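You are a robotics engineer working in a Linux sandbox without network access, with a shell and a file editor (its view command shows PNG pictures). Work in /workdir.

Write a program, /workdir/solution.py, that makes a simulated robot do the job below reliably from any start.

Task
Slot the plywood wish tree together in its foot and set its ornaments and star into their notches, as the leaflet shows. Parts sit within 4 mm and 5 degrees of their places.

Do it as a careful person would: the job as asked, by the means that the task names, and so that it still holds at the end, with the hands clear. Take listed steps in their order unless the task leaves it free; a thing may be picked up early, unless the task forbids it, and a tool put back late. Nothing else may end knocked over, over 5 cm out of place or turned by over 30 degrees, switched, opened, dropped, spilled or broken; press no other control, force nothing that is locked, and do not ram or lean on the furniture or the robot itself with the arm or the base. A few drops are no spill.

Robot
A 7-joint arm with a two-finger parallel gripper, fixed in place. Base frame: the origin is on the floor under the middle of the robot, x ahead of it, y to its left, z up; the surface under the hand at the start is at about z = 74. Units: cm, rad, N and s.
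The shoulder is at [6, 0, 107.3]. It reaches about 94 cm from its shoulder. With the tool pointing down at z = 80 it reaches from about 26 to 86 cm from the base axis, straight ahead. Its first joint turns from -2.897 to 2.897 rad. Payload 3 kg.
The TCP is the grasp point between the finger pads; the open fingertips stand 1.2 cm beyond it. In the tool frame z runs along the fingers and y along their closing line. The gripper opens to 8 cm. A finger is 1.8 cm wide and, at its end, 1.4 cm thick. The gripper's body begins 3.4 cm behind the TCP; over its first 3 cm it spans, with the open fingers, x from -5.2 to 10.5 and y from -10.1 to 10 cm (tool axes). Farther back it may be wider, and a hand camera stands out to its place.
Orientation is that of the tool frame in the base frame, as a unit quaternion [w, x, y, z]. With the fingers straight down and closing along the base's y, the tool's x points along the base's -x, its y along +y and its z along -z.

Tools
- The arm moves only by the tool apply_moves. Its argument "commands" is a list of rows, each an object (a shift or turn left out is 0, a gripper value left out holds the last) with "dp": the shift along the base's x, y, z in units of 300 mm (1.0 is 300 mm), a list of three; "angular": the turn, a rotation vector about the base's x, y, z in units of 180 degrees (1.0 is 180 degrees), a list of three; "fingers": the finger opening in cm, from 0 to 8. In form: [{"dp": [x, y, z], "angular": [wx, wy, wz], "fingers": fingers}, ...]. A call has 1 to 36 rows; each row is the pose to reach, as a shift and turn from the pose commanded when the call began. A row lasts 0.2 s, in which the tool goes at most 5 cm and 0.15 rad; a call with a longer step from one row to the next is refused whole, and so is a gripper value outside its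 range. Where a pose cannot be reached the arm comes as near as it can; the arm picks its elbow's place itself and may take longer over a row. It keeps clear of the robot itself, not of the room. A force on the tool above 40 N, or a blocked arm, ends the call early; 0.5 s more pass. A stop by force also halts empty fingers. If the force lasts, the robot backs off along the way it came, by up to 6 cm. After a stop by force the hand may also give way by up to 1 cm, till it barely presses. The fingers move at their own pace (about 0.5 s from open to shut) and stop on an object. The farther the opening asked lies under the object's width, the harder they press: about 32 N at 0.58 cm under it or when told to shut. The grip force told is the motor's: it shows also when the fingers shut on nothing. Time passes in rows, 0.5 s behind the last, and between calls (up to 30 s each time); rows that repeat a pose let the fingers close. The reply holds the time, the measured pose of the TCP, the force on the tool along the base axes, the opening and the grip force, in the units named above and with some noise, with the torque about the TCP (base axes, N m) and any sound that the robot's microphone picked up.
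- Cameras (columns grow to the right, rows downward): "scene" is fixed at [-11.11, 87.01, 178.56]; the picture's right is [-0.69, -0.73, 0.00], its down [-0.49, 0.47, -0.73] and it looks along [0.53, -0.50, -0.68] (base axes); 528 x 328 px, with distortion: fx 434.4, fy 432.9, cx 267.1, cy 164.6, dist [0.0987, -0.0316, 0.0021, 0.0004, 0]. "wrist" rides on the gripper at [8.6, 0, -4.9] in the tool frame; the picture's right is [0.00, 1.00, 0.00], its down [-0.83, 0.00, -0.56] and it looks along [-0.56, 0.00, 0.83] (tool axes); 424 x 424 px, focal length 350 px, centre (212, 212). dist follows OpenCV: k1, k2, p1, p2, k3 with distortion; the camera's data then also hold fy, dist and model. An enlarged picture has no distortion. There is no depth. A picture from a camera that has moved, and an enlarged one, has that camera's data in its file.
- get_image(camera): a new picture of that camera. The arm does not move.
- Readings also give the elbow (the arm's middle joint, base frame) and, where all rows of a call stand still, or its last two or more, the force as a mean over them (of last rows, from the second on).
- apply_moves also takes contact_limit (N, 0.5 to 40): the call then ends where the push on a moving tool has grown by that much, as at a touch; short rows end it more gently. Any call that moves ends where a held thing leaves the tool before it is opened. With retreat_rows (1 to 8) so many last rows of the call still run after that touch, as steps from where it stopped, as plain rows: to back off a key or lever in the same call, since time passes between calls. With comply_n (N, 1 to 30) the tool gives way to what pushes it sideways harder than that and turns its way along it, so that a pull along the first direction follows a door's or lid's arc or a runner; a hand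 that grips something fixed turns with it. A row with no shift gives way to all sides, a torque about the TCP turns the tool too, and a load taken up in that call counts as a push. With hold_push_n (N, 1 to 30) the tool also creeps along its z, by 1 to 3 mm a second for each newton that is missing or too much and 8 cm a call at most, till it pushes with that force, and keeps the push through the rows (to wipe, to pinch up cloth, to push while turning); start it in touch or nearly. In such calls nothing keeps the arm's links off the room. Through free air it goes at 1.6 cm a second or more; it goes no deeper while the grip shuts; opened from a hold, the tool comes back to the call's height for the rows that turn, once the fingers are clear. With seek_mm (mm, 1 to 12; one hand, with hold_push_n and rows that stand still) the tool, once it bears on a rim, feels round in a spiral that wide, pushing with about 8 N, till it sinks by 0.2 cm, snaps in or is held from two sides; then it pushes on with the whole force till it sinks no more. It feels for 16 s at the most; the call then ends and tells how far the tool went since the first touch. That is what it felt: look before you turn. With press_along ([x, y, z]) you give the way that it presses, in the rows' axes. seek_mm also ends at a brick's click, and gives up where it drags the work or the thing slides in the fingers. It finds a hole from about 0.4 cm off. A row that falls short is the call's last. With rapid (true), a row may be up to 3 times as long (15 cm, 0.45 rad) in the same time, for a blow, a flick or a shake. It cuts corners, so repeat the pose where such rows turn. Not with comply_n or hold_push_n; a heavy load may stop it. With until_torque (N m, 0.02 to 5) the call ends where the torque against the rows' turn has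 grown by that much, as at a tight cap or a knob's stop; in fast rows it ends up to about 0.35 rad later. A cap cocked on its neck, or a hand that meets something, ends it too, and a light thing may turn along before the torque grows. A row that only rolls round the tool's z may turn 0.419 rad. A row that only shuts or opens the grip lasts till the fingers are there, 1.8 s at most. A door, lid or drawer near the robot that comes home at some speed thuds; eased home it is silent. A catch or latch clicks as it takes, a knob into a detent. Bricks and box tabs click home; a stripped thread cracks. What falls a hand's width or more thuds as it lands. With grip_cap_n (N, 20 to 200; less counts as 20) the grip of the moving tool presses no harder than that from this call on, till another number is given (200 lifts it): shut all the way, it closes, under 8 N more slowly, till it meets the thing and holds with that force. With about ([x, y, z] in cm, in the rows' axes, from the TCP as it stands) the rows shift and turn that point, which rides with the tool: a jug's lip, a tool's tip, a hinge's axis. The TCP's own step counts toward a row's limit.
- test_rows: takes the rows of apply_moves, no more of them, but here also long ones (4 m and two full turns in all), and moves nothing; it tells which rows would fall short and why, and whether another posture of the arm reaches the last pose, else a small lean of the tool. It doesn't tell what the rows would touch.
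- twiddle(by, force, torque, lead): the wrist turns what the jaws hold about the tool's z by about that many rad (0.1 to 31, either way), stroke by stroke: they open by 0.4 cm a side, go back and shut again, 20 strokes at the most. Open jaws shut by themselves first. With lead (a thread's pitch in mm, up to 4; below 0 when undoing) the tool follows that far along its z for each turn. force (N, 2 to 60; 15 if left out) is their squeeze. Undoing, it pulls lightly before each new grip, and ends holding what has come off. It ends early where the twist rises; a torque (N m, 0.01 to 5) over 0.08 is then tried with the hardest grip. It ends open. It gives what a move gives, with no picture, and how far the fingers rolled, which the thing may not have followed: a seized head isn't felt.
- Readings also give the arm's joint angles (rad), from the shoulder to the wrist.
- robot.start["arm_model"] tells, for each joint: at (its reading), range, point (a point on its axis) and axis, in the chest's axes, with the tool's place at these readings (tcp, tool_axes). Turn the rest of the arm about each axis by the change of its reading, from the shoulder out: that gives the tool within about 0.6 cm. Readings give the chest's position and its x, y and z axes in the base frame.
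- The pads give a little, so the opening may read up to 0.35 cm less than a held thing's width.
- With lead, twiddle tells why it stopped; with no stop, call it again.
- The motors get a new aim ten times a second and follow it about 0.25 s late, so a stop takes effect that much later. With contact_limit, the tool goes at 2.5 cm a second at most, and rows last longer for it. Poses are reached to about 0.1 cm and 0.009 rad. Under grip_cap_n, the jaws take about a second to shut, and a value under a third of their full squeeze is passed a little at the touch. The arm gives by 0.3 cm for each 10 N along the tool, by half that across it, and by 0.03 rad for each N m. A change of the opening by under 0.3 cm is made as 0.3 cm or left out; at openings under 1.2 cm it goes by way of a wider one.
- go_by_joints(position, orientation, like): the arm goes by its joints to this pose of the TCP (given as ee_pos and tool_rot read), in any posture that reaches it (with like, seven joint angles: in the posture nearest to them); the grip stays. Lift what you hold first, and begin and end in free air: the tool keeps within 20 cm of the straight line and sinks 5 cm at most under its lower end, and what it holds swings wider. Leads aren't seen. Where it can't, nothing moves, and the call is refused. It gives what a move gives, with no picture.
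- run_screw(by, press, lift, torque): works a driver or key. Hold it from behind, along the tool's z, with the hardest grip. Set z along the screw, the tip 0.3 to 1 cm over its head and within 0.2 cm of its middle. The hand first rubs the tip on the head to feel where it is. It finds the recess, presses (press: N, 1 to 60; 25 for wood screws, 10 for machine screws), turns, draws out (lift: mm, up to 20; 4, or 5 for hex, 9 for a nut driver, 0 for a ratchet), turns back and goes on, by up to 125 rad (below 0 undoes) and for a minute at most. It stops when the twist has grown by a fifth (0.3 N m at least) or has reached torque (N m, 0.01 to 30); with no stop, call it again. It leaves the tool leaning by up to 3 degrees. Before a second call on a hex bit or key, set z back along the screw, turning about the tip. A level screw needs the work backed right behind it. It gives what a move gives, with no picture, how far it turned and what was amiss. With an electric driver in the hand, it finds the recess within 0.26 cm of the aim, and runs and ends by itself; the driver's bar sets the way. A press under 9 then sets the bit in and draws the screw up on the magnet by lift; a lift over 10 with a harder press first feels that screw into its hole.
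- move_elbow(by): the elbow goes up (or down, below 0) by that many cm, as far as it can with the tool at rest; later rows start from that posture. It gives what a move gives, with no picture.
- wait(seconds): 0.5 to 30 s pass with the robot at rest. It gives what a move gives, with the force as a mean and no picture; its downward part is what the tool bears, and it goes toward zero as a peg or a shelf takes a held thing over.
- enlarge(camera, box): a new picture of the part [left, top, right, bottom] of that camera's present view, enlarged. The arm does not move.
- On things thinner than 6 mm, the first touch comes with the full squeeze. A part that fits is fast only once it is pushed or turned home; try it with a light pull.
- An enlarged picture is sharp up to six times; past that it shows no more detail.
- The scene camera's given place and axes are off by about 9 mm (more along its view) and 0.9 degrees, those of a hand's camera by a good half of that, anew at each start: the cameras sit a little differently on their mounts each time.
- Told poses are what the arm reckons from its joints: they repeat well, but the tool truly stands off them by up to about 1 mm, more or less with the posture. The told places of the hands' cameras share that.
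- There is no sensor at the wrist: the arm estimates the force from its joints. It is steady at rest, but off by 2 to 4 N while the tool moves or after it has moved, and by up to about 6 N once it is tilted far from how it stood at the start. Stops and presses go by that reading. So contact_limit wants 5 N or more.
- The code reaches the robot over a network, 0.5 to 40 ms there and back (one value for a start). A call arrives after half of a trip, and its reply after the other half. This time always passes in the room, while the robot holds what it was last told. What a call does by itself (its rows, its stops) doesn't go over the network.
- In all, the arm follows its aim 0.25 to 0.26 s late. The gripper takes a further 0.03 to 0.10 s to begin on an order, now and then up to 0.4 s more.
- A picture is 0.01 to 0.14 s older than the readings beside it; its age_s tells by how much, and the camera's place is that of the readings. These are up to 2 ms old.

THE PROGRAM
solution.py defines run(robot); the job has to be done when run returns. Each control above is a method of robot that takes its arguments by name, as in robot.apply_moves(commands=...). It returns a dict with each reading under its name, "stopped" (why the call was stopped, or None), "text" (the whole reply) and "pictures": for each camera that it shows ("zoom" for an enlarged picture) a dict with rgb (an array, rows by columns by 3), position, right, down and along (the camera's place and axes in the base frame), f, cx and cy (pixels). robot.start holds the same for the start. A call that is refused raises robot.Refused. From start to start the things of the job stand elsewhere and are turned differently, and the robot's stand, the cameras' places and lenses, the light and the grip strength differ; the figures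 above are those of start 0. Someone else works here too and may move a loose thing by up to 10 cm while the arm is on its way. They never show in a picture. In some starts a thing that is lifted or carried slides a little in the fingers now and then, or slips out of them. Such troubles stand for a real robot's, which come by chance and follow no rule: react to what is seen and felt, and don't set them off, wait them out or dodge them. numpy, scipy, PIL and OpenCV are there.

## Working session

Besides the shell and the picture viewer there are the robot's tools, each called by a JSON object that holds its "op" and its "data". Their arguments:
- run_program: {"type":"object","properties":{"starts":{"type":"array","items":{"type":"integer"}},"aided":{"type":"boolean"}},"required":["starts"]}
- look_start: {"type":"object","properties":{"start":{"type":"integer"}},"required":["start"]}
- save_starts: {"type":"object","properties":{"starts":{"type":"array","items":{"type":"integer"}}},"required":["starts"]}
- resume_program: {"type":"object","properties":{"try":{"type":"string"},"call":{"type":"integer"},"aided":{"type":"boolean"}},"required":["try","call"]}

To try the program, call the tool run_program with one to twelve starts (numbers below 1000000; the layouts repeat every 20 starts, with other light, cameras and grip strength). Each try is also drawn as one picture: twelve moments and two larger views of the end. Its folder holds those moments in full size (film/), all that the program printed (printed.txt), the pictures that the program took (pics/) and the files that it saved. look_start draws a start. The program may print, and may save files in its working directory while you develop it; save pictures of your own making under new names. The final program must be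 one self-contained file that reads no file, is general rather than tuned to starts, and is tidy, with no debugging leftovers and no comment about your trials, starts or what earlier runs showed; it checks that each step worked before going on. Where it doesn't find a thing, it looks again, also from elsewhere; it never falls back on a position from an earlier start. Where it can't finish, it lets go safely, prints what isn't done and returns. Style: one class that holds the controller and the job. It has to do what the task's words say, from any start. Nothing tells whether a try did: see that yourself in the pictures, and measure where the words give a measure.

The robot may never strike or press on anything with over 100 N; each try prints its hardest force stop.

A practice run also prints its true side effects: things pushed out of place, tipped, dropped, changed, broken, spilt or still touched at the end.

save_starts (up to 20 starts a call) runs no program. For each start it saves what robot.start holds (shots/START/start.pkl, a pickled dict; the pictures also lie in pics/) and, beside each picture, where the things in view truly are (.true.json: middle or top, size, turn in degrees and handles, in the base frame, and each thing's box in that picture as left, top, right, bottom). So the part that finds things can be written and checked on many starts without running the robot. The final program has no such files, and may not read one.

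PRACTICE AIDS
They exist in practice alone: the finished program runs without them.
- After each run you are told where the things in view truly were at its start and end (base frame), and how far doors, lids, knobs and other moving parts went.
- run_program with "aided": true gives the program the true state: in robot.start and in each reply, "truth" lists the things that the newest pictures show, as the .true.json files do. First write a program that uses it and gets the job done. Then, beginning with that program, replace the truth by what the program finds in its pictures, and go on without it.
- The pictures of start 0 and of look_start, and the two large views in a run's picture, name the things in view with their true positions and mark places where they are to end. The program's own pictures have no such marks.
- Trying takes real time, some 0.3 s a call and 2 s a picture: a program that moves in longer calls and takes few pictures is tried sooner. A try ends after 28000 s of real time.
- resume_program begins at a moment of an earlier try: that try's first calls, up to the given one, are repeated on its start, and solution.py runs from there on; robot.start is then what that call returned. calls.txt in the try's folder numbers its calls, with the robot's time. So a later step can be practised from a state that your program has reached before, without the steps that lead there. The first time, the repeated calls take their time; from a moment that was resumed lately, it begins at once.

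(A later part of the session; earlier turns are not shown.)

```bash
cd /workdir && sed -n 1,470p dev/p3_job.py
```

```text
    # ------------------------------------------------------------------ looking about

    def prospect(self, tool):
        """What the camera would see from a pose of the open hand, less the picture itself."""
        start = self.robot.start['pictures']['wrist']
        return SimpleNamespace(rgb=start['rgb'], camera=tool @ self.camera_in_tool, f=start['f'],
                               centre=np.array([start['cx'], start['cy']]), fingers=self.fingers(tool, 8))

    def snap(self, *things, margin=1.5):
        """A wrist picture, enlarged to show the things."""
        if things:
            lens = self.prospect(self.tool())
            size = len(lens.rgb)
            points = np.vstack([apply(thing.pose, thing.shape.cloud[::7]) for thing in things])
            pixels = np.clip(self.project(lens, points), 0, size)
            distance = np.linalg.norm(points - lens.camera[:3, 3], axis=1).mean()
            side = int(max(np.ptp(pixels, axis=0).max() + 2 * margin * lens.f / distance, size / 5))
            if side < 0.95 * size:
                left, top = np.clip((pixels.min(0) + pixels.max(0) - side) / 2, 0, size - side).astype(int).tolist()
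                reply = self.robot.enlarge(camera='wrist', box=[left, top, left + side, top + side])
                return self.make_view(reply['pictures']['zoom'])
        return self.make_view(self.robot.get_image(camera='wrist')['pictures']['wrist'])

    def viewpoint(self, point, heading, pitch, distance):
        """The pose of the hand from which the camera looks at the point; a pitch of 0 is straight down."""
        axes = turn('z', heading) @ turn('y', CAMERA_PITCH - pitch) @ DOWNWARD
        camera = axes @ self.camera_in_tool
        return shifted(axes, point - distance * camera[:3, 2] - camera[:3, 3])

    def look_from(self, tools):
        """Takes the empty hand to the first of the poses that is free, and opens it out of the camera's way."""
        tool = next((tool for tool in tools if self.feasible([tool], 8, least=2.5)), None)
        if tool is None:
            raise NoWay('found no place to look from')
        self.travel(tool)
        if self.opening < 8:
            self.set_fingers(8)

    def look_at(self, point, heading, pitch, distance):
        """Brings the camera to look at the point, from as near the wanted side as is free."""
        toward_front = np.copysign(1, wrap(self.azimuth(point) - heading))
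        changes = sorted(product((0, 0.25, 0.5, 0.9, -0.5), (0, 0.2, -0.2, 0.4, -0.4, -0.6), (0, 6, 14)),
                         key=lambda change: np.abs(change) @ (4, 3, 0.1))
        self.look_from(self.viewpoint(point, heading + toward_front * swing, pitch - steeper, distance + farther)
                       for swing, steeper, farther in changes)

    def look_at_face(self, part, avoid=()):
        """Brings the camera to where most of the part's face shows, but not to where the views were taken."""
        middle, shape = middle_of(part), part.shape
        rim = shape.rim[thin_out(len(shape.rim), 40)]

        def merit(tool):
            view = self.prospect(tool)
            sight = view.camera[:3, 3] - middle
            frontal = sight @ part.pose[:3, 2] / np.linalg.norm(sight)
            points = apply(part.pose, np.c_[rim, np.full(len(rim), np.sign(frontal) * shape.half)])
            tried = any(np.linalg.norm((view.camera - old.camera)[:3, 3]) < 13 for old in avoid)
            effort = np.linalg.norm(sight) / 3 + np.linalg.norm(self.stance(tool)[3:] - self.stance(self.aim)[3:])
            return self.visible(view, points, part).mean() * min(abs(frontal), 0.6) - 0.025 * effort - tried

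        self.look_from(sorted((self.viewpoint(middle, heading, pitch, distance + shape.radius)
                               for heading, pitch, distance
                               in product(np.arange(16) * np.pi / 8, (0.3, 0.6, 0.85, 1.1), (20, 28))),
                              key=merit, reverse=True))

    def facing(self, direction, point):
        """The heading along or against the direction that looks away from the robot at the point."""
        ahead = self.azimuth(point) + 0.15
        return ahead + wrap(2 * (bearing(direction) - ahead)) / 2

    def lookouts(self, middle, spread):
        """Pictures of the table's far and near part from high up, ever farther to both sides of an azimuth."""
        for swing, pitch in product(sorted(np.arange(spread, -spread - 0.1, -0.5), key=abs), (0.7, 0.3)):
            if abs(middle + swing) < 2.1:
                with suppress(NoWay):
                    self.look_from([self.perch(middle + swing, middle + swing, pitch)])
                    yield self.snap()

    def looks_round(self, spot):
        """Pictures of a spot from ever more sides; no two rounds take quite the same."""
        for swing, pitch in ((0, 0.45), (0.9, 0.45), (-0.9, 0.45), (1.8, 0.6), (0.4, 0.9), (-0.4, 0.9), (-1.8, 0.6)):
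            with suppress(NoWay):
                heading = self.azimuth(spot) + swing + self.random.uniform(-0.2, 0.2)
                self.look_at(np.append(spot[:2], self.table), heading, pitch, 40)
                yield self.snap()

    def of_kind(self, *kinds):
        return [thing for thing in self.things if thing.kind in kinds]

    def forget(self, *things):
        self.things = [thing for thing in self.things if not among(thing, things)]

    def wanted(self, kind):
        """How many parts of the kind are not accounted for."""
        return sum(seat.kind == kind for seat in self.seats) - len(self.of_kind(kind))

    def best_match(self, kind, views, resting, near=None, least=0.65):
        matches = [self.detect(kind, view, resting, near or (self.shoulder, 100)) for view in views]
        return max((m for m in matches if m and m.quality > least), key=lambda m: m.quality, default=None)

    def measure_foot(self, foot, view):
        """Fits the foot, taking care that its long slot is not mistaken for the short one."""
        trials = [new_thing('foot', foot.pose @ turn('z', angle)) for angle in (0, np.pi / 2)]
        self.forget(foot)
        for trial in trials:
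            self.fit([trial], [view], FREE, reach=1.5)
            trial.quality = self.fit([trial], [view], FREE, reach=0.3)
        self.things.append(foot)
        return max(trials, key=lambda trial: trial.quality)

    def feel_top(self, foot):
        """The height of the foot's top as the shut fingertips find it."""
        spots = apply(foot.pose, [(x, y, foot.shape.half + TIP[1]) for x, y in product((-4, 4), repeat=2)])
        for spot, swing in product(sorted(spots, key=np.linalg.norm), (0, 0.8, -0.8, 1.5)):
            tool = pose(spot) @ turn('z', self.azimuth(spot) + swing) @ DOWNWARD
            if self.feasible([tool, shifted(tool, 4 * UP)], 0, [foot], 1.5):
                self.opening = 0.0
                self.travel(shifted(tool, 4 * UP), then=[tool])
                self.touch_down(tool, 0.9, 4)
                return self.aim[2, 3] - 4 - TIP[1]
        raise NoWay('found no place to touch the foot')

    def calibrate(self, foot):
        """Looks at the foot from several sides and touches it, to place both it and the camera exactly."""
        sightings = []
        for swing, pitch, distance in ((0, 0.6, 28), (0.8, 0.8, 28), (0, 0.1, 28), (-0.7, 0.8, 28), (0, 1.1, 26)):
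            self.look_at(foot.pose[:3, 3] + UP, self.azimuth(foot.pose[:3, 3]) + swing, pitch, distance)
            view = self.snap(foot, margin=2.5)
            seen = self.measure_foot(foot, view)
            if seen.quality < 0.7:
                return False
            if sightings and seen.pose[:3, 0] @ foot.pose[:3, 0] < 0:
                seen.pose = seen.pose @ turn('z', np.pi)
            foot.pose = seen.pose
            sightings.append((view.camera, inverse(self.eye(view)) @ seen.pose, 1 + 20 * (1 - seen.quality)))
        return self.solve_camera(foot, sightings, self.feel_top(foot)) < 2

    def add_part(self, part):
        """Notes a part, and the holder under it if it is a panel that stands upright."""
        self.things.append(part)
        if part.kind in PANELS and part.pose[2, 1] > 0.98:
            place = pose((*part.pose[:2, 3], self.table + 1.2)) @ turn('z', bearing(part.pose[:3, 0]))
            self.forget(*(holder for holder in self.of_kind('holder')
                          if np.linalg.norm((holder.pose - place)[:3, 3]) < 7))
            part.stand = new_thing('holder', place)
            self.things.append(part.stand)

    def examine(self, hint):
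        """Looks closely at what may be a part, from two sides, and notes the part if it is one."""
        middle, normal, radius = middle_of(hint), hint.pose[:3, 2], hint.shape.radius
        heading, pitch = (self.facing(normal, middle), 0.8) if abs(normal[2]) < 0.5 else (self.azimuth(middle), 0.4)
        views = []
        self.things.append(hint)
        try:
            for swing in (0.45, -0.45):
                self.look_at(middle, heading + swing, pitch, 17 + 1.7 * radius)
                views.append(self.snap(hint, margin=3))
        finally:
            self.forget(hint)
        trials = [hint, *filter(None, (self.detect(hint.kind, view, FALLEN, (middle, radius + 3)) for view in views))]
        for trial in trials:
            trial.quality = self.fit([trial], views, FREE, reach=0.1 * radius + 0.3)
        part = max(trials, key=lambda trial: trial.quality)
        if part.quality > 0.6:
            heights = apply(part.pose, np.c_[part.shape.outline, np.zeros(len(part.shape.outline))])[:, 2]
            if np.abs(heights - self.table - PLY / 2).max() < 0.35:
                face = FACES[int(part.pose[2, 2] < 0)]
                part.pose = pose((*part.pose[:2, 3], self.table + PLY / 2)) @ turn('z', bearing((part.pose @ face)[:3, 0]))
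            self.add_part(part)

    def read_rack(self, hint):
        """Looks at a rack from its front and notes it and the ornaments that stand in it."""
        middle = hint.pose[:3, 3]
        self.look_at(middle + UP, self.facing(hint.pose[:3, 1], middle), 0.85, 33)
        view = self.snap()
        racks = [self.best_match(kind, [view], FLAT, (middle, 8), least=0.55)
                 for kind in RACK_SLOTS if not self.of_kind(kind)]
        rack = max(filter(None, racks), key=lambda match: match.quality ** 2 * match.shape.radius, default=None)
        if rack:
            self.things.append(rack)
            view = self.snap(rack)
            for x in RACK_SLOTS[rack.kind]:
                trials = [new_thing(kind, rack.pose @ pose((x, 0, -0.1)) @ SIDE_ON)
                          for kind in ORNAMENTS if self.wanted(kind)]
                for trial in trials:
                    trial.quality, trial.stand = self.fit([trial], [view], IN_SLOT, reach=0.4), rack
                self.things += sorted((t for t in trials if t.quality > 0.65), key=lambda t: t.quality)[-1:]

    def find_racks(self, view):
        for kind in RACK_SLOTS:
            hint = not self.of_kind(kind) and self.best_match(kind, [view], FLAT, least=0.65)
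            if hint:
                self.read_rack(hint)

    def follow_stands(self, view):
        """Measures again the racks and holders that the view shows; a rack that has gone is forgotten."""
        for stand in self.of_kind('holder', *RACK_SLOTS):
            group = [stand] + [thing for thing in self.things if thing.stand is stand]
            before = [thing.pose for thing in group]
            edges = self.find_edges(stand, view, 0.1)
            if edges and len(edges[0]) > 200 and self.fit(group, [view], SWUNG, reach=2.0) < 0.55:
                for thing, place in zip(group, before):
                    thing.pose = place
                if stand.kind in RACK_SLOTS and self.fit(group, [view], NUDGED, reach=0.3) < 0.3:
                    self.forget(*group)

    def survey(self):
        """Finds the foot, the leaflet and the parts in their holders and racks."""
        self.things = []
        self.move(shifted(self.aim, UP * max(0, self.table + 44 - self.aim[2, 3])), pace=4)
        matches = (self.best_match('foot', [view], FLAT, least=0.7)
                   for view in self.lookouts(self.azimuth(self.aim[:3, 3]), 2.0))
        foot = next(filter(None, matches), None)
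        if foot is None:
            raise RuntimeError('the foot is not to be seen')
        self.things.append(foot)
        self.overview = list(self.lookouts(self.azimuth(foot.pose[:3, 3]), 0.5))
        views = self.overview[::2]
        self.things += filter(None, [self.best_match('leaflet', views, LEANING, (foot.pose[:3, 3], 45))])
        self.things += filter(None, [self.best_match(kind, views, STANDING, least=0.4) for kind in PANELS])
        if not self.calibrate(foot):
            raise RuntimeError('the foot did not stay where it was seen')
        self.foot = foot
        for thing in self.of_kind('leaflet'):
            self.fit([thing], views, ON_TABLE, reach=1.5)
        for hint in self.of_kind(*PANELS):
            self.forget(hint)
            if self.fit([hint], views, UPRIGHT, reach=1.0) > 0.7:
                self.add_part(hint)
            else:
                self.examine(hint)
        for view in self.overview[::-1]:
            self.find_racks(view)

    def search_seat(self, seat):
        """Looks whether a missing part has landed in or on a seat."""
        place = self.seat_pose(seat)
        self.look_at_face(new_thing(seat.kind, place))
        trials = [new_thing(seat.kind, shifted(place, height * UP)) for height in np.arange(0, seat.gates[0], 1.4)]
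        view = self.snap(*trials, margin=3)
        for trial in trials:
            trial.quality = self.fit([trial], [view], FREE, reach=1.0)
        part = max(trials, key=lambda trial: trial.quality)
        if part.quality > 0.6:
            self.things.append(part)
            self.judge(seat, part)

    def search(self, kind):
        """Looks for a missing part, first where the last trouble was and then all over the table."""
        spot = self.foot.pose[:3, 3] if self.trouble_spot is None else self.trouble_spot
        for seat in self.seats:
            near = np.linalg.norm((self.seat_pose(seat)[:3, 3] - spot)[:2]) < 4
            if seat.kind == kind and not seat.part and near and self.wanted(kind):
                self.search_seat(seat)
        near_views = self.looks_round(spot)
        middle = self.foot.pose[:3, 3]
        views = chain(islice(near_views, 3), self.lookouts(self.azimuth(middle), 1.0), near_views,
                      self.looks_round(middle))
        while self.wanted(kind):
            view = next(views, None)
            if view is None:
                self.turn_anyhow(1.6)
                raise RuntimeError(f'a {kind} is not to be found')
            self.follow_stands(view)
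            self.find_racks(view)
            hint = self.wanted(kind) and self.best_match(kind, [view], FALLEN, least=0.35)
            if hint:
                with suppress(NoWay):
                    self.examine(hint)

    # ------------------------------------------------------------------ the tree

    def tree(self):
        return [self.foot] + [seat.part for seat in self.seats if seat.part]

    def seat_pose(self, seat):
        return self.foot.pose @ seat.offset if seat.on_tree else seat.offset

    def set_tree(self, place):
        self.foot.pose = place
        for seat in self.seats:
            if seat.part:
                seat.part.pose = self.seat_pose(seat)

    def fit_tree(self, views, freedom, reach):
        """Measures where the tree stands; leaves it where it was and gives False if it does not match."""
        before = self.foot.pose
        self.set_tree(pose((*before[:2, 3], self.table + 1.3)) @ turn('z', bearing(before[:3, 0])))
        matched = self.fit(self.tree(), views, freedom, reach=reach) > 0.55
        self.set_tree(self.foot.pose if matched else before)
        return matched

    def inspect(self):
        """Looks at the tree between two branches and measures it."""
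        middle = self.foot.pose[:3, 3]
        ahead = self.azimuth(middle) + 0.1
        heading = ahead + wrap(4 * (bearing(self.foot.pose[:3, 0]) + np.pi / 4 - ahead)) / 4
        self.look_at(middle + 7 * UP, heading, 0.9, 31)
        view = self.snap(*self.tree())
        self.tree_in_doubt = not (self.fit_tree([view], SWUNG, 1.5) and self.fit_tree([view], NUDGED, 0.5))
        if self.tree_in_doubt:
            raise RuntimeError('the tree is not where it was')

    def find_tree(self):
        """Finds the tree again after it may have been moved."""
        spot = self.foot.pose[:3, 3]
        for view in islice(self.looks_round(spot), 4):
            tree = self.tree()
            self.forget(*tree)
            hint = self.best_match('foot', [view], FLAT, (spot, 16), least=0.3)
            self.things += tree
            places = [self.foot.pose] + [hint.pose @ turn('z', k * np.pi / 2) for k in range(4) if hint]
            ranked = []
            for place in places:
                self.set_tree(place)
                quality = self.fit(tree, [view], ON_TABLE, reach=1.5)
                twist = np.linalg.norm(rotation_vector(inverse(places[0]) @ self.foot.pose))
                ranked.append((quality - 0.01 * twist, self.foot.pose))
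            quality, place = max(ranked, key=lambda entry: entry[0])
            self.set_tree(place if quality > 0.6 else places[0])
            if quality > 0.6:
                return self.inspect()
        raise RuntimeError('the tree is not to be found')

    def judge(self, seat, part):
        """Counts the seat as filled if the part, as measured, sits well within what is allowed."""
        place = self.seat_pose(seat)
        off = inverse(place @ FACES[int(place[:3, 0] @ part.pose[:3, 0] < 0)]) @ part.pose
        distance = np.linalg.norm(apply(off, part.shape.centre) - part.shape.centre)
        seat.checked = distance < 0.4 and np.linalg.norm(rotation_vector(off)) < np.radians(3.5)
        seat.part = part if seat.checked else None
        if seat.checked:
            part.pose = place
        return seat.checked

    def check_seat(self, seat):
        """Makes sure that a part sits in its seat, looking from a second side if it seems not to."""
        part, views, seen = seat.part, [], None
        for _ in range(2):
            seat.part, part.pose = part, self.seat_pose(seat)
            self.look_at_face(part, avoid=views)
            views.append(self.snap(*self.tree()))
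            self.tree_in_doubt = not self.fit_tree(views[-1:], NUDGED, 0.8)
            if self.tree_in_doubt:
                raise RuntimeError('the tree is not where it was')
            if self.fit([part], [self.snap(part)], IN_SEAT, reach=0.6) > 0.6:
                seen = part.pose
                if self.judge(seat, part):
                    return
        seat.part = None
        if seen is None:
            self.mislay(part)
        else:
            part.pose = seen
        raise RuntimeError(f'the {part.kind} does not sit in its place')

    def near_tree(self, points):
        """Whether any of the points lies where the tree sweeps as it turns."""
        return np.linalg.norm((points - self.foot.pose[:3, 3])[:, :2], axis=1).min() < 11

    def covers_foot(self, part):
        cloud = apply(part.pose, part.shape.cloud)
        return part.kind in PANELS and self.gap(cloud, np.zeros(len(cloud)), [self.foot]) < 0.5

    def doubt_tree(self):
        self.tree_in_doubt = True
        for seat in self.seats:
            seat.checked = False

    def turn_path(self, angle, shift):
        """Motions of the tree that turn it about its middle; it slides easily only while it turns."""
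        middle = self.foot.pose[:3, 3]
        count = int(abs(angle) / 0.06) + 4
        angles = angle * (1 - np.cos(np.arange(1, count + 1) * np.pi / count)) / 2
        return [pose(middle + shift * min(1, 3.5 * abs(a) / (np.linalg.norm(shift) + 1e-9))) @ turn('z', a)
                @ pose(-middle) for a in angles]

    def roomy_shifts(self, angle):
        """The shifts with which the tree turns past its neighbours, those with the most room first."""
        tree = self.tree()
        others = [thing for thing in self.things if not among(thing, tree)]
        cloud = np.vstack([apply(thing.pose, thing.shape.cloud[::3]) for thing in tree])
        cloud = cloud[np.linalg.norm(cloud[:, :2] - self.foot.pose[:2, 3], axis=1) > 6.5]
        rooms = np.array([min(0.8, *(self.gap(apply(motion, cloud), np.zeros(len(cloud)), others)
                                     for motion in self.turn_path(angle, shift)[1::3])) for shift in SHIFTS])
        return [SHIFTS[k] for k in np.argsort(0.05 * np.linalg.norm(SHIFTS, axis=1) - rooms)
                if rooms[k] > min(0.2, rooms.max() - 0.15)]

    def turning_hold(self, path):
        """A hold on the tree's top with which the hand can follow the path, or None."""
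        handle = self.tree()[:3][-1]
        for tilt, face in product((0, 10, -10), FACES):
            grip = turning_grip(handle.shape.outline[:, 1].max(), tilt)
            tools = [motion @ handle.pose @ face @ grip.tool for motion in [np.eye(4)] + path]
            headings = [self.stance(tool)[6] for tool in tools]
            poses = [tools[0] @ pose((0, 0, -4)), tools[-1] @ pose((0, 0, -4))] + tools[::5]
            if np.abs(np.diff(headings)).max() < 1 and self.feasible(poses, grip.opening, [handle]):
                return handle, grip, face
        return None

    def turn_tree(self, angle, shift):
        """Turns the tree on the table; gives False if the hand cannot do so."""
        hold = len(self.tree()) > 1 and self.turning_hold(self.turn_path(angle, shift))
        if not hold:
            return False
        handle, grip, face = hold
        self.doubt_tree()
        self.approach(handle, grip, face)
        self.close_on(handle, grip)
        start, before = self.aim, self.foot.pose
        try:
            self.follow([motion @ start for motion in self.turn_path(angle, shift)])
        finally:
            self.set_tree(self.aim @ inverse(start) @ before)
            self.let_go(grip)
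        for part in self.of_kind(*OUTLINES):
            if not part.stand and not among(part, self.tree()) and self.near_tree(apply(part.pose, part.shape.cloud)):
                self.mislay(part)
        self.inspect()
        return True

    def turn_anyhow(self, angle):
        """Turns the tree either way, to bring out what it hides."""
        if self.tree_in_doubt and len(self.tree()) > 1:
            self.find_tree()
        return any(self.turn_tree(way, shift) for way in (angle, -angle) for shift in self.roomy_shifts(way))

    # ------------------------------------------------------------------ choosing

    def feasible(self, tools, opening, spared=(), least=0.2):
        return (all(self.clearance(tool, opening, spared) > least for tool in tools)
                and all(self.posture(tool) is not None for tool in tools))

    def room_to_take(self, part, grip, face, spared):
        """Whether the open hand can come down round the part and lift it."""
        tool = part.pose @ face @ grip.tool
        poses = tool, tool @ pose((0, 0, -2)), tool @ pose((0, 0, -4)), shifted(tool, grip.lift * UP)
        return tool[2, 2] < -0.45 and self.feasible(poses, grip.opening, spared, -0.1)

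    def tries(self, tool):
        """How often a part has been taken with the hand in much this pose; a second time means trouble."""
        return sum(np.abs(tool - tried)[:3, :3].max() < 0.1 and np.linalg.norm((tool - tried)[:3, 3]) < 1.5
                   for tried in self.tried_grips)

    def holds(self, parts):
        """The ways to take one of the parts if the tree is out of the way, the best first.

        Each is the part, the grip, and the side that the hand comes from.
        """
        found = []
        for part in parts:
            upright, spared = part.pose[2, 1], [part] + self.tree()
            for (rank, grip), face in product(enumerate(GRIPS[part.kind]), FACES):
                suited = upright < 0.94 if grip.shallow else upright > 0.5
                if suited and self.room_to_take(part, grip, face @ grip.rock, spared):
                    tool = part.pose @ face @ grip.rock @ grip.tool
                    tight = not grip.shallow and self.clearance(tool, grip.opening, spared) < 0.08
                    cost = 20 * tight + rank + self.awkwardness(tool) + 30 * self.tries(tool)
                    found.append((cost, part, grip, face @ grip.rock))
        return [hold[1:] for hold in sorted(found, key=lambda hold: hold[0])]

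    def rescue_grips(self, part):
        """Holds from above on a part that lies anyhow, the best first; they only serve to move it."""
        inner = np.c_[part.shape.inner, np.zeros(len(part.shape.inner))]
        highest = inner[apply(part.pose, inner)[:, 2].argmax()]
        pinches = [((x, y, 0), turn('z', np.radians(spin))[:3, 0], width) for x, y, spin, width in PINCHES[part.kind]]
        pinches.append((0.8 * highest + 0.2 * part.shape.centre, UP, PLY))
        pads = (0, 0), (0, 0.55), (0, -0.55), (0.45, 0.65), (-0.45, -0.65)
        found = []
```

```bash
cd /workdir && sed -n 471,920p dev/p3_job.py
```

```text
        for (rank, (middle, line, width)), sign, share, (lean, aside) in product(
                enumerate(pinches), (1, -1), (1, 0.5, 0), pads):
            line = sign * part.pose[:3, :3] @ line
            slope = np.arcsin(np.clip(line[2], -1, 1))
            skew = abs(slope) * (1 - share)
            axes = turn('z', bearing(line) - np.pi / 2) @ turn('x', slope * share) @ turn('y', lean) @ DOWNWARD
            tool = shifted(axes, apply(part.pose, middle)) @ pose((aside, 0, width / 2 * np.sin(skew) - 1.02))
            cost = rank / 2 + 2 * skew + abs(lean) + abs(aside) + 0.3 * self.awkwardness(tool)
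            if skew < 0.5:
                found.append((cost + 3 * self.tries(tool), new_grip(inverse(part.pose) @ tool, width, min(8, width + 1), shallow=True)))
        return (grip for _, grip in sorted(found, key=lambda entry: entry[0])
                if self.room_to_take(part, grip, FACES[0], ()))

    def shoves(self, part):
        """Ways to bring a fallen part into the open with the shut fingertips, from behind or else on its face.

        Each is the fingertips' pose, their stroke, and whether they press down on the part.
        """
        shape, others = part.shape, [thing for thing in self.things if thing is not part]
        cloud, middle = apply(part.pose, shape.cloud[::3]), middle_of(part)

        def merit(pull):
            rooms = [self.gap(cloud + share * pull, np.zeros(len(cloud)), others) for share in (0.15, 0.4, 0.7, 1)]
            return sum(rooms) + 10 * min(0, *rooms) + 3 * self.is_bare_table(cloud + pull)

        tips = self.hand_points(0)[0]
        hands = []
        for (lean, roll), heading in product(LEANS, np.arange(12) * np.pi / 6):
            axes = turn('z', heading) @ turn('y', lean) @ turn('x', roll) @ DOWNWARD
            points = apply(axes, tips[tips[:, 2] > 1.1])
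            hands.append(shifted(axes, -points[points[:, 2] < points[:, 2].min() + 0.02].mean(0)))
        inner = shape.inner[thin_out(len(shape.inner), 14)]
        face = apply(part.pose, np.c_[inner, np.full(len(inner), np.copysign(shape.half, part.pose[2, 2]))])
        face = face[face[:, 2] < self.table + 5.5]
        for pressing, pull in product((False, True), sorted(PULLS, key=merit, reverse=True)[:3]):
            if pressing:
                strokes = [(spot, pull) for spot in face[np.linalg.norm(face - middle - pull / 10, axis=1).argsort()]]
            else:
                backs = np.outer(np.arange(2.4, shape.radius + 3, 0.7), pull / np.linalg.norm(pull))
                strokes = [(np.append(middle[:2], self.table) - back, back + 0.6 * pull) for back in backs]
            for (spot, stroke), hand in product(strokes, hands):
                tool = shifted(hand, spot + 0.35 * UP)
                poses = [tool @ pose((0, 0, -4))] + [shifted(tool, share * stroke) for share in (0, 0.3, 0.6, 1)]
                if (self.clearance(tool, 0, [part] * pressing) > 0.15 and not self.tries(tool)
                        and self.feasible(poses, 0, [part], 0.15)):
                    yield tool, stroke, pressing

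    def way_in(self, seat, part, tool_on_part, opening):
        """The seat's pose, turned to the side from which a part so held can be set in, or None."""
        ways = []
        for face in FACES:
            place = self.seat_pose(seat) @ face
            tool = place @ tool_on_part
            poses = tool, shifted(tool, seat.gates[0] * UP), tool @ pose((0, 0, -4))
            if self.feasible(poses, opening, [part], 0.3 if seat.on_tree and not self.held else 0.0):
                ways.append((self.awkwardness(tool), place))
        return min(ways, key=lambda way: way[0])[1] if ways else None

    def choices(self, seats, holds):
        """For each seat that can be filled as the tree stands: the seat, the part and its hold."""
        for seat in seats:
            ways = {}
            for part, grip, face in holds:
                if part.kind == seat.kind:
                    if id(grip) not in ways:
                        ways[id(grip)] = self.way_in(seat, part, grip.carried, grip.opening)
                    if ways[id(grip)] is not None and self.room_to_take(part, grip, face, [part]):
                        yield seat, part, grip, face
                        break

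    def count_choices(self, seats, holds, angle, shift):
        """How many of the seats could be filled if the tree were turned and shifted."""
        before = self.foot.pose
        self.set_tree(self.turn_path(angle, shift)[-1] @ before)
        count = len(list(self.choices(seats, holds)))
        self.set_tree(before)
        return count

    def turns(self, seats, holds):
        """Angles and shifts of the tree that bring some of the seats within reach, the best first."""
        angles = np.arange(-12, 13) * np.pi / 12
        counts = [self.count_choices(seats, holds, angle, SHIFTS[0]) for angle in angles]
        steady = np.min([counts, counts[-2:-1] + counts[:-1], counts[1:] + counts[1:2]], axis=0)
        ranked = np.argsort(0.3 * np.abs(angles) - counts - steady)
        for k in chain((k for k in ranked if counts[k]), (k for k in ranked if not counts[k])):
            for shift in self.roomy_shifts(angles[k])[:4 if counts[k] else None] if angles[k] else ():
                if self.count_choices(seats, holds, angles[k], shift) >= max(1, steady[k]):
                    yield angles[k], shift

    def is_bare_table(self, points):
        """Whether a picture of the survey showed plain table under all the points."""
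        bare = np.zeros(len(points), bool)
        for view in self.overview:
            table = (np.abs(self.codes(view)[..., :2]).max(-1) < 0.09).astype(np.float32)
            bare |= sample(table, self.project(view, points)[None])[0] > 0.5
        return bare.mean() > 0.9

    def lying_places(self):
        """Poses of the hand that lay the held part down, as flat as can be, where it is easy to take again."""
        part, normal = self.held, self.in_hand[:3, 2]
        others = [thing for thing in self.things if thing is not part]
        slanted = next(grip for grip in GRIPS[part.kind] if grip.shallow)
        laid = turn('y', np.clip(-np.arctan(normal[0] / (normal[2] + 1e-9)), -0.9, 0.9)) @ DOWNWARD
        points, padding = self.hand_points(self.reading['width'], part)
        middle = apply(laid @ self.in_hand, part.shape.centre)
        laid = shifted(laid, (-middle[0], -middle[1], -(apply(laid, points)[:, 2] - padding).min()))
        laid = turn('z', np.pi - bearing((laid @ self.in_hand)[:3, 1])) @ laid
        flat = pose((0, 0, PLY / 2)) @ turn('z', np.pi / 2) @ pose(-part.shape.centre)
        spots = [np.append(self.shoulder[:2], self.table) + radius * turn('z', self.azimuth(middle_of(part)) + swing)[:3, 0]
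                 for radius, swing in product(range(32, 72, 4), np.arange(-12, 13) / 10)]
        for spot in sorted(spots, key=lambda spot: np.linalg.norm(spot - middle_of(part))):
            for swing in (0, 0.7, -0.7, 1.4, -1.4):
                frame = pose(spot) @ turn('z', self.azimuth(spot) + swing)
                cloud = apply(frame @ flat, part.shape.cloud[::5])
                tools = frame @ laid, frame @ flat @ slanted.tool
                if (self.gap(cloud, np.zeros(len(cloud)), others) > 2.0
                        and not self.near_tree(cloud + 0.15 * (self.foot.pose[:3, 3] - spot)) and self.is_bare_table(cloud)
                        and self.feasible([tool @ pose((0, 0, back)) for tool in tools for back in (-0.5, -4)],
                                          slanted.opening + 0.5, [part], 0.0)):
                    yield tools[0]

    # ------------------------------------------------------------------ handling

    def mislay(self, part):
        """Gives up what is known of a part's place, so that it is searched for."""
        self.forget(part)
        self.trouble_spot = middle_of(part)

    def lose(self, part):
        self.held = None
        self.mislay(part)
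        raise RuntimeError(f'the {part.kind} slipped out of the fingers')

    def locate(self, part, freedom):
        """Measures a part that is about to be taken; its rack or holder is taken to have moved with it."""
        view, before = self.snap(part), part.pose
        group = [thing for thing in self.things if part.stand and among(part.stand, (thing, thing.stand))]
        if self.in_sight(part, view) and self.fit([part], [view], freedom, reach=1.0) < 0.55:
            self.mislay(part)
            self.forget(*group)
            raise RuntimeError(f'the {part.kind} is not where it was')
        if np.linalg.norm((part.pose - before)[:2, 3]) > 0.5:
            for thing in group:
                if thing is not part:
                    thing.pose = part.pose @ inverse(before) @ thing.pose

    def touch_down(self, tool, reach, spare):
        """Feels for what the fingertips meet within `reach` of this pose, and stays `spare` above it."""
        with suppress(RuntimeError):
            for height in np.arange(reach, -reach - 0.01, -0.2):
                self.move(shifted(tool, height * UP), pace=0.5, rest=2)
                if (self.tool() - self.aim)[2, 3] > 0.17:
                    break
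        self.move(shifted(self.aim, UP * ((self.tool() - self.aim)[2, 3] + spare)))

    def approach(self, part, grip, face):
        """Stops short of the part, measures it from there and puts the open fingers round it."""
        for _ in range(3):
            tool = part.pose @ face @ grip.tool
            self.opening = float(grip.opening)
            self.travel(tool @ pose((0, 0, -4)), then=[tool, shifted(tool, grip.lift * UP)])
            if among(part, self.tree()):
                if not self.fit_tree([self.snap()], NUDGED, 0.6):
                    raise RuntimeError('the tree is not where it was')
            else:
                self.locate(part, LYING if grip.shallow else UPRIGHT)
            off = inverse(tool) @ part.pose @ face @ grip.tool
            if np.linalg.norm(off[:3, 3]) < 0.6 and np.linalg.norm(rotation_vector(off)) < 0.08:
                break
        tool = tool @ off
        self.move(tool @ pose((0, 0, -3)))
        self.move(tool @ pose((0, 0, -1.2)), rest=2)
        tool = shifted(tool, (self.aim - self.tool())[:3, 3] * (1, 1, 0))
        if grip.shallow:
            self.touch_down(tool, 0.3, 0.06)
        else:
            self.move(tool, pace=0.5)

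    def close_on(self, part, grip):
        self.set_fingers(0)
        if self.reading['width'] < 0.4 or abs(self.reading['width'] - grip.width) > 0.45 + grip.shallow:
            self.let_go(grip)
            if not among(part, self.tree()):
                self.mislay(part)
            raise RuntimeError(f'the fingers did not close on the {part.kind} as they should')

    def let_go(self, grip):
        self.held = None
        self.set_fingers(min(8, max(grip.opening, self.reading['width'] + 0.8)))
        self.move(self.aim @ pose((0, 0, -4)))

    def pick(self, part, grip, face):
        self.tried_grips.append(part.pose @ face @ grip.tool)
        self.approach(part, grip, face)
        if part.stand:
            self.homes[part.kind] = part.pose
        self.close_on(part, grip)
        part.pose, part.stand = part.pose @ face, None
        self.held, self.grip = part, grip
        self.in_hand = inverse(self.tool()) @ part.pose @ grip.tool @ inverse(grip.carried)
        self.move(shifted(self.aim, grip.lift * UP), pace=0.6, rest=2)
        self.measure_held()

    def shove(self, part, tool, stroke, pressing):
        """Pushes a part over the table with the shut fingertips, or presses lightly on it and draws it."""
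        self.tried_grips.append(tool)
        self.opening = 0.0
        self.travel(tool @ pose((0, 0, -4)), then=[tool, shifted(tool, stroke)])
        self.doubt_tree()
        part.pose = shifted(part.pose, stroke / 3)
        self.mislay(part)
        if pressing:
            self.move(tool, pace=0.6)
            self.feel([tool] * 8 + self.line(tool, shifted(tool, stroke), pace=0.4, short=True),
                      hold_push_n=5, press_along=(-UP).tolist())
        else:
            self.touch_down(shifted(tool, -0.35 * UP), 0.3, 0.18)
            self.move(shifted(self.aim, stroke), pace=0.5)
            self.move(shifted(self.aim, -0.1 * stroke))
        self.move(self.aim @ pose((0, 0, -4)))

    def free(self, part):
        """Lifts or shoves a part out of a place from which it cannot be set in; gives False if neither can be done."""
        grip = next(self.rescue_grips(part), None)
        handled = sum(np.linalg.norm(tool[:3, 3] - middle_of(part)) < part.shape.radius for tool in self.tried_grips)
        shove = next(self.shoves(part), None) if grip is None or handled % 3 == 2 else None
        if shove:
            self.shove(part, *shove)
        elif grip:
            self.pick(part, grip, FACES[0])
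        return bool(shove or grip)

    def measure_held(self):
        """Measures how the part sits in the fingers, where it may have slid or swung; gives the view.

        A weak match is trusted only for a small change. The view is None if nothing matches at all.
        """
        part = self.held
        view = self.snap(part, margin=0.8)

        def best_of(view, places, freedom, reach):
            trials = [new_thing(part.kind, place) for place in places]
            for trial in trials:
                trial.quality = self.fit([trial], [view], freedom, view.tool[:3, :3], reach)
            return max(trials, key=lambda trial: trial.quality)

        self.forget(part)
        best = best_of(view, [view.tool @ self.in_hand], IN_HAND, 0.2)
        if best.quality < 0.75:
            wide = self.snap(part, margin=4)
            places = [shifted(wide.tool @ turn('y', swing) @ turn('x', roll), -drop * UP) @ self.in_hand
                      for drop, swing, roll in product((0, 1, 2), (0, 0.3, -0.3, 0.6, -0.6), (0, 0.25, -0.25))]
            slid = best_of(view, [best_of(wide, places, SLID, 0.8).pose], IN_HAND, 0.2)
            best = slid if slid.quality > best.quality + 0.12 else best
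        self.things.append(part)
        change = inverse(view.tool @ self.in_hand) @ best.pose
        slight = np.linalg.norm(change[:3, 3]) < 0.3 and np.linalg.norm(rotation_vector(change)) < 0.06
        if best.quality > (0.5 if slight else 0.65):
            part.pose, self.in_hand = best.pose, inverse(view.tool) @ best.pose
        return view if best.quality > 0.3 else None

    def line_up(self, seat):
        """Measures the held part and the tree below it; gives the seat's pose, facing as the part does."""
        views = [self.measure_held()]
        if views[0] is None:
            raise RuntimeError(f'the {seat.kind} is not seen in the fingers')
        if seat.on_tree:
            views.append(self.snap(self.foot))
            if not self.fit_tree(views, NUDGED, 0.5) and self.in_sight(self.foot, views[1]):
                raise RuntimeError('the tree is not where it was')
        place = self.seat_pose(seat)
        return place @ FACES[int(place[:3, 0] @ self.held.pose[:3, 0] < 0)]

    def sink(self, place, top, bottom):
        """Lowers the held part over the place in short steps till it meets something.

        Gives its pose over the place while it was free, and whether it met anything.
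        """
        tool, lags, free = place @ inverse(self.in_hand), [], []
        for height in [top, top - 0.5, *np.arange(top - 0.95, bottom - 0.1, -0.25)]:
            self.move(shifted(tool, height * UP), pace=0.5, rest=2)
            lags.append(self.held.pose[2, 3] - height)
            if lags[-1] - np.median(lags[:-1] or lags) > 0.17:
                return np.median(free[-4:], axis=0), True
            free.append(inverse(place) @ self.held.pose)
            if len(lags) == 2:
                off = (self.held.pose - place)[:3, 3] * (1, 1, 0)
                twist = rotation_vector(self.held.pose @ inverse(place))[2]
                tool = pose(place[:3, 3] - off) @ turn('z', -0.7 * twist) @ pose(-place[:3, 3]) @ tool
                free = [np.eye(4)]
        return free[-1], False

    def enter(self, seat, top, bottom):
        """Takes the held part through one gate, trying ever farther from where it was blocked before.

        A part that goes into a block has to meet the floor of the slot.
        """
        narrow = bottom == 0 and (seat.kind in PANELS or not seat.on_tree)
        play = np.array([0.2, 0.035 if narrow else 0.1])
        offsets = np.array(list(product(np.arange(-4, 5) * 0.1, np.arange(-25, 26) * 0.02)))
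        chances = np.ones(len(offsets))
        for count in range(36 if seat.kind in PANELS else 10):
            place, width = self.line_up(seat), self.reading['width']
            spread = 0.1 + count * np.array([0.003, 0.012])
            x, z = offsets[np.argmax(chances / (1 + ((offsets / spread) ** 2).sum(1)) ** 2)]
            free, met = self.sink(place @ pose((x, 0, z)), top, bottom - 0.55 * narrow)
            tried = free[[0, 2], 3] + (x, z)
            pushed = (inverse(place) @ self.held.pose)[2, 3] - tried[1]
            if abs(self.reading['width'] - width) > 0.08 or not met and bottom == 0:
                self.measure_held()
            height = (self.held.pose - place)[2, 3]
            if narrow and not met:
                raise RuntimeError(f'nothing bears the {seat.kind} where its slot should be')
            if height < 0.45 if bottom == 0 else not met:
                return height
            chances *= 1 - 0.8 * np.exp(-(((offsets - tried) / play) ** 4).sum(1))
            if not narrow:  # A notch's bevel pushes the part toward the notch.
                chances *= np.where(pushed * (offsets[:, 1] - tried[1]) > 0, 1 + 20 * abs(pushed), 1)
            self.move(shifted(self.aim, (top + 0.2 - height) * UP), pace=0.5, rest=2)
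        raise RuntimeError(f'the {seat.kind} does not go in')

    def insert(self, seat):
        """Carries the held part to a seat, sets it in and lets go; on failure it is drawn out again."""
        part = self.held
        for _ in range(3):
            place = self.way_in(seat, part, inverse(self.in_hand), self.grip.opening)
            if place is None:
                raise RuntimeError(f'the {part.kind} cannot be set in as it is held')
            tool = place @ inverse(self.in_hand)
            self.travel(shifted(tool, (seat.gates[0] + 0.3) * UP), then=[tool])
            if np.abs(self.line_up(seat) @ inverse(self.in_hand) - tool)[:3, 3].max() < 0.4:
                break
        try:
            for top, below in zip(seat.gates, seat.gates[1:]):
                height = self.enter(seat, top, top - 2.0)
                self.move(shifted(self.aim, (below + 0.2 - height) * UP), pace=0.6, rest=2)
            self.enter(seat, seat.gates[-1], 0.0)
        except RuntimeError:
            if self.held:
                self.move(shifted(self.aim, (seat.gates[0] + 0.3 - (part.pose - place)[2, 3]) * UP), pace=0.6)
            raise
        self.move(shifted(self.aim, (self.tool() - self.aim)[2, 3] * UP))
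        self.let_go(self.grip)
        part.pose = self.seat_pose(seat)

    def put_down(self):
        """Puts the held part back in its slot or, if it cannot stand as it is held, lays it on the table."""
        part = self.held
        if part.kind in self.homes and not self.grip.shallow:
            home = SimpleNamespace(kind=part.kind, offset=self.homes.pop(part.kind), gates=(2.9,), on_tree=False)
            if self.way_in(home, part, inverse(self.in_hand), self.grip.opening) is not None:
                return self.insert(home)
        tool = next(self.lying_places(), None)
        if tool is None:
            raise RuntimeError(f'there is no place to put the {part.kind} down')
        self.travel(shifted(tool, 2.5 * UP), then=[tool])
        self.sink(tool @ self.in_hand, 2.0, -0.3)
        self.let_go(self.grip)
        self.mislay(part)

    # ------------------------------------------------------------------ the job

    def fill(self, seat):
        """Sets the held part into its seat on the tree and checks it."""
        part = self.held
        try:
            self.insert(seat)
        except RuntimeError:
            self.doubt_tree()
            raise
        seat.part, seat.checked = part, False
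        self.check_seat(seat)

    def advance(self):
        """Does the next thing that the job needs."""
        if self.foot is None:
            return self.survey()
        if self.held:
            return self.put_down()
        self.least_bend = WRIST_BENDS[0]
        step = next((step for step in self.steps if not all(seat.part for seat in step)), [])
        seats = [seat for seat in step if not seat.part]
        for seat in seats:
            if self.wanted(seat.kind):
                return self.search(seat.kind)
        parts = [part for part in self.of_kind(*(seat.kind for seat in seats)) if not among(part, self.tree())]
        if not any(self.covers_foot(part) for part in parts):
            if self.tree_in_doubt:
                self.find_tree()
            for seat in self.seats:
                if seat.part and not seat.checked and len(seats) == len(step):
                    self.check_seat(seat)
        if seats:
            self.set_one(seats, parts)

    def set_one(self, seats, parts):
        """Sets one of the parts into one of the seats, or clears the way for that; fallen parts come first."""
        for bend in WRIST_BENDS:
            self.least_bend = bend
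            holds = self.holds(parts)
            takeable = [hold[0] for hold in holds if self.room_to_take(*hold, [hold[0]])]
            astray = [part for part in parts if not part.stand
                      and (not among(part, takeable) or self.near_tree(apply(part.pose, part.shape.cloud)))]
            for group in astray, parts:
                for seat, *hold in self.choices(seats, [hold for hold in holds if among(hold[0], group)]):
                    self.pick(*hold)
                    return self.fill(seat)
                if group is astray and any(self.free(part) for part in astray):
                    return
            if holds and len(self.tree()) > 1 and any(self.turn_tree(*way) for way in self.turns(seats, holds)):
                return
        if not (any(self.free(part) for part in parts) or self.turn_anyhow(0.8)):
            raise RuntimeError('no part of this step can be taken to its place')

    def attempt(self, action):
        try:
            action()
            return True
        except (RuntimeError, self.robot.Refused) as trouble:
            print(f'setback: {trouble}')
            return False

    def set_down_here(self):
        """Lowers the held part till it meets what is under it, and lets go."""
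        lowest = apply(self.held.pose, self.held.shape.cloud)[:, 2].min()
        way = self.line(self.aim, shifted(self.aim, (self.table - 0.5 - lowest) * UP))
        self.feel(way, contact_limit=6)
        self.let_go(self.grip)

    def finish(self):
        """Frees the hand, takes it clear and tells how the job stands."""
        for action in self.put_down, self.put_down, self.set_down_here:
            if self.held:
                self.attempt(action)
        self.attempt(self.rise)
        left = [f'{seat.kind} ({"not checked" if seat.part else "not set"})' for seat in self.seats if not seat.checked]
        print('not done: ' + ', '.join(left) if left else 'the tree is finished')

    def run(self):
        most_filled, rounds, setbacks = 0, 0, 0
        while rounds < 25 and setbacks < 6 and not all(seat.part and seat.checked for seat in self.seats):
            rounds += 1
            setbacks += not self.attempt(self.advance)
            if len(self.tree()) > most_filled:
                most_filled, rounds, setbacks = len(self.tree()), 0, 0
        self.finish()


def run(robot):
    WishTree(robot).run()
```

```bash
cd /workdir && cat dev/tail.py dev/lg.sh dev/story.py dev/vw.py && python3 dev/story.py 029 | cut -c1-400
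```

```text
# ---- development logging
import pickle as _pk, time as _tm, traceback as _tb
np.set_printoptions(precision=2, suppress=True, linewidth=200)
DROPS, NDROPS, SEED = [], 0, 0
class Dev(WishTree):
    def __init__(s, robot):
        s.f = open('log.txt', 'w'); s.n = 0; s.depth = 0; s.quiet = 0; s.views = []; s.lined = np.eye(4)
        super().__init__(robot)
        s.rng = np.random.default_rng(int(robot.start['pictures']['wrist']['rgb'].sum()) + SEED); s.carry = 0
        s.drops = [str(k) for k in s.rng.permutation(DROPS)[:NDROPS]]
    def pick(s, *a):
        s.carry = 1
        try: super().pick(*a)
        finally: s.carry = 0
    def log(s, *a):
        print('%4.0f' % s.reading['time'], ' ' * s.depth, *a, file=s.f, flush=True)
    def make_view(s, pic):
        v = super().make_view(pic); v.n = s.n; s.n += 1
        s.views.append(dict(pic=pic, width=s.reading['width'], things=[(t.kind, t.pose) for t in s.things], err=s.camera_error, tint=s.table_tint, table=s.table, fits=[]))
        return v
    def detect(s, kind, view, *a, **k):
        s.quiet += 1; r = super().detect(kind, view, *a, **k); s.quiet -= 1
        if r is not None and r.quality > 0.45: s.log('detect', kind, 'v%d' % view.n, '%.2f' % r.quality, r.pose[:3, 3])
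        return r
    def fit(s, group, views, *a, **k):
        b = group[0].pose; q = super().fit(group, views, *a, **k)
        if not s.quiet and a[0] is not SLID and (q > 0.55 or a[0] is not IN_SLOT):
            g = group[0]; c = g.shape.centre
            d = np.linalg.norm(apply(g.pose, c) - apply(b, c)); r = np.degrees(np.linalg.norm(rotation_vector(g.pose @ inverse(b))))
            s.log('fit' if d > 0.25 or r > 2 or q < 0.72 else '  ok', g.kind + '+' * (len(group) > 1), 'v%d' % views[0].n, '%.2f' % q, g.pose[:3, 3], 'd%.2f r%.1f' % (d, r))
            s.views[views[0].n]['fits'].append([(t.kind, t.pose) for t in group])
        return q
    def follow(s, poses, rest=1):
        if s.held and s.held.kind in s.drops and len(poses) > 12 and s.carry == 0:
            s.drops.remove(s.held.kind); k = int(s.rng.integers(1, len(poses) - 3)); poses = list(poses)
            if k > 12: super().follow(poses[:k - 12], 0); poses = poses[k - 12:]; k = 12
            rows = s.rows(poses[:k + 3])
            for r in rows[k:]: r['fingers'] = min(8, s.reading['width'] + 1.2)
            s.reading = s.robot.apply_moves(commands=rows); s.aim = s.tool(); s.log('FORCED DROP', s.held.kind, np.array(s.reading['ee_pos']))
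            poses = [s.aim] * 3
        try: super().follow(poses, rest)
        finally:
            r = s.reading
            s.log('  at', np.array(r['ee_pos']), 'e', (s.tool() - poses[-1])[:3, 3], (1000 * rotation_vector(s.tool() @ inverse(poses[-1]))).astype(int), 'F', r['ft_force'], 'w', r['width'], *(['q', np.array(r['joint angles'])] if len(poses) > 6 else []), r['stopped'] or '')
    def feel(s, poses, **k):
        am = s.robot.apply_moves; first = []
        r = am(commands=s.rows(poses), **k); s.log('FEEL', np.array(r['ee_pos']), r['ft_force'], r['text'][:200].replace('\n', ' '))
        s.reading = am(commands=s.rows([shifted(s.aim, 0.6 * UP)] * 3)); s.aim = s.tool()
    def line_up(s, seat):
        s.lined = super().line_up(seat); return s.lined
    def in_reach(s, poses):
        reply = s.robot.test_rows(commands=s.rows([poses[k] for k in thin_out(len(poses), 30)]))
        if 'fall short' in reply['text']: s.log('TEST', reply['text'])
        return 'fall short' not in reply['text']
def _wrap(name):
    orig = getattr(Dev, name)
    def f(s, *a, **k):
        s.log('>' + name, *[getattr(x, 'kind', None) or ('w%.1f/%.0f' % (x.width, np.degrees(np.arctan2(-x.tool[2, 2], -x.tool[1, 2]))) if hasattr(x, 'opening') else '%.2f' % x if isinstance(x, float) else '') for x in a]); s.depth += 1
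        try:
            r = orig(s, *a, **k)
            if name == 'sink': s.log('<sink', 'x %.2f z %.2f yaw %.3f h %.2f' % (r[0][0, 3], r[0][2, 3], rotation_vector(r[0])[1], (s.held.pose - a[0])[2, 3]), 'aim', (inverse(s.lined) @ a[0])[[0, 2], 3])
            if isinstance(r, (float, bool, np.bool_)): s.log('<' + name, round(float(r), 2))
            return r
        except RuntimeError as e:
            if not hasattr(e, 'told'): s.log('!!', name, e); e.told = 1
            raise
        finally: s.depth -= 1
    setattr(Dev, name, f)
for _n in 'survey calibrate solve_camera read_rack examine turn_tree pick insert enter check_seat put_down sink shove feel_top unwind search search_seat lying_places_ recover verify lay_down find_tree put_back'.split():
    if hasattr(WishTree, _n): _wrap(_n)
def run(robot):
    d = Dev(robot)
    try: d.run()
    except Exception:
        print(_tb.format_exc().splitlines()[-1]); open('trace.txt', 'w').write(_tb.format_exc())
    print('filled', ''.join(x.kind[:2] + ' ' if x.part else '-- ' for x in d.seats))
    _pk.dump(dict(views=d.views, start=robot.start, things=[(t.kind, t.pose) for t in d.things]), open('views.pkl', 'wb'))
# usage: lg.sh run [from-time] [to-time]
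awk -v a=${2:-0} -v b=${3:-99999} '$1+0>=a && $1+0<=b' /workdir/runs/$1/log.txt | grep -v "   at \|TEST\|>sink\|${X:-   ok }" | sed 's/\([^ ]\)  */\1 /g; s/\[ /[/g; s/ \]/]/g' | cut -c1-${W:-120}
import sys,re,glob
for f in sorted(sum((glob.glob(f'/workdir/runs/{p}*/log.txt') for p in sys.argv[1:]),[])):
    out=[];blocked=0
    for l in open(f):
        t=l.split()
        if len(t)<2: continue
        if t[1]=='>pick': out.append(t[2][:3]+t[3][1:])
        if t[1]=='>put_down': out.append('PD')
        if t[1]=='FORCED': out.append('F')
        if t[1]=='>shove': out.append('SHOVE@'+t[0])
        if t[1]=='>turn_tree': out.append('T')
        if t[1]=='>unwind': out.append('U')
        if t[1]=='>examine': out.append('x')
        if t[1]=='!!': out.append('slip' if 'slipped' in l else '[%s %s]'%(t[0],' '.join(t[3:9])))
        if t[1]=='>enter': blocked=0
        if t[1]=='<sink': blocked+=1
        if t[1]=='<enter' and blocked>5: out.append('(%d)'%blocked)
        if t[1]=='<enter' and float(t[2])<0.5: out.append('OK|')
    print(f.split('/')[-2][-3:],' '.join(out))
import sys,pickle; sys.path.insert(0,'/workdir/dev')
from core import *
np.set_printoptions(precision=2,suppress=True,linewidth=200)
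def load(run):
    D=pickle.load(open(f'/workdir/runs/{run}/views.pkl','rb')); return D,WishTree(SimpleNamespace(start=D['start']))
th=new_thing
def setup(D,w,n):
    e=D['views'][n]; w.reading=dict(w.reading,width=e['width']); w.camera_error=e['err']; w.table=e['table']; w.table_tint=e['tint'] if e['tint'] is not None else D['views'][-1]['tint']
    w.things=[th(*t) for t in e['things']]; v=w.make_view(e['pic']); fitted=[]
    for g in e['fits']:
        for k,p in g:
            c=[t for t in w.things if t.kind==k]; t=min(c,key=lambda t:np.linalg.norm((t.pose-p)[:3,3])) if c else th(k,p)
            t.pose=p
            if not any(t is x for x in fitted): fitted.append(t)
    return v,fitted
def draw(w,v,things,sc=1.4):
    im=cv2.resize(v.rgb.astype('u1'),None,fx=sc,fy=sc,interpolation=cv2.INTER_CUBIC)
    for t in things:
        e=w.find_edges(t,v,0.08) if t.kind in COLOURS else None
        if e is None: continue
        for a,m in zip(w.project(v,e[0]),e[2]): cv2.circle(im,tuple(np.round((a+.5)*sc-.5).astype(int)),1,(0,255,255) if abs(m)<max(1.2,.036*e[3]) else (255,0,255),-1)
    return np.ascontiguousarray(im[...,::-1])
if __name__=='__main__':
    ims=[]
    for a in sys.argv[2:]:
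        run,n=a.split(':') if ':' in a else (sys.argv[1],a); D,w=load(run); v,f=setup(D,w,int(n)); im=draw(w,v,f or w.things,1.2 if len(sys.argv)<6 else 0.95); cv2.putText(im,a,(3,14),0,.5,(0,255,255),1); ims.append(im)
    H=max(i.shape[0] for i in ims); W=max(i.shape[1] for i in ims); ims=[cv2.copyMakeBorder(i,0,H-i.shape[0],0,W-i.shape[1],0) for i in ims]
    n=min(4,len(ims))
    while len(ims)%n: ims.append(ims[0]*0)
    cv2.imwrite('/workdir/dev/m.png',np.vstack([np.hstack(ims[k:k+n]) for k in range(0,len(ims),n)]))
120 lig7.5/10 F slip x lig7.5/10 OK| dar2.2/-0 OK|
121 lig7.5/28 F slip x lig7.5/90 slip x lig7.5/90 PD x lig7.5/90 OK| [274 the light does not sit in] lig7.5/10 OK| dar2.2/-0 (10) OK|
122 lig7.5/10 F slip x lig7.5/90 [133 the light cannot be set in] PD x lig2.9/90 [202 stopped in row 1: the force] lig7.5/116 [208 the light is not where it] x SHOVE@219 x U lig7.5/116 PD x SHOVE@344 x lig2.9/90 PD x lig2.9/90 PD x SHOVE@503 x lig7.5/90 [600 the light cannot be set in] PD
123 lig7.5/10 F slip x lig2.9/95 PD x U lig7.5/90 [200 the light cannot be set in] PD x lig7.5/90 [270 the light cannot be set in] PD x lig7.5/90 [339 the light cannot be set in] PD x lig7.5/90 [408 the light cannot be set in] PD x lig7.5/90 [477 the light cannot be set in] PD
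124 lig7.5/45 slip U x lig7.5/28 F slip x T T T T T T T T T T T T T T T T T T T T T T T T T T T T T T T T T T T T T T T T T T T T T T T T T T T T T T T T T T T T T T T T T T T T T T T T T T T T T T T T T T T T T T T T T T T T T T T T T T T T T T T T T T T T T T T T T T T T T T T T T T T T T T T T T T T T T T T T T T T T T T T T T T T T T T T T T T T T T T T T T T T T T T T T T T T T T T T T T T T 
125 lig7.5/10 U OK| dar2.2/-0 F slip x dar7.5/90 [181 the dark cannot be set in] PD [199 stopped in row 2: the force] PD x dar7.5/90 [270 the dark cannot be set in] PD x dar7.5/90 [345 the dark cannot be set in] PD x dar7.5/90 [421 the dark cannot be set in] PD
132 lig7.5/28 F slip x lig7.5/90 PD x lig2.9/90 PD x lig7.5/90 [243 the light cannot be set in] PD x SHOVE@290 x lig2.9/90 PD x U lig7.5/90 [443 the light cannot be set in] PD x SHOVE@488 x lig7.5/90 [575 the light cannot be set in] PD U x lig7.5/90 PD [673 stopped in row 1: the force]
134 lig7.5/36 OK| dar2.2/-0 U F slip x dar5.2/72 PD [213 stopped in row 1: the force] [224 the tree is not where it] [231 the tree is not where it] [238 the tree is not where it] [244 the tree is not where it]
```

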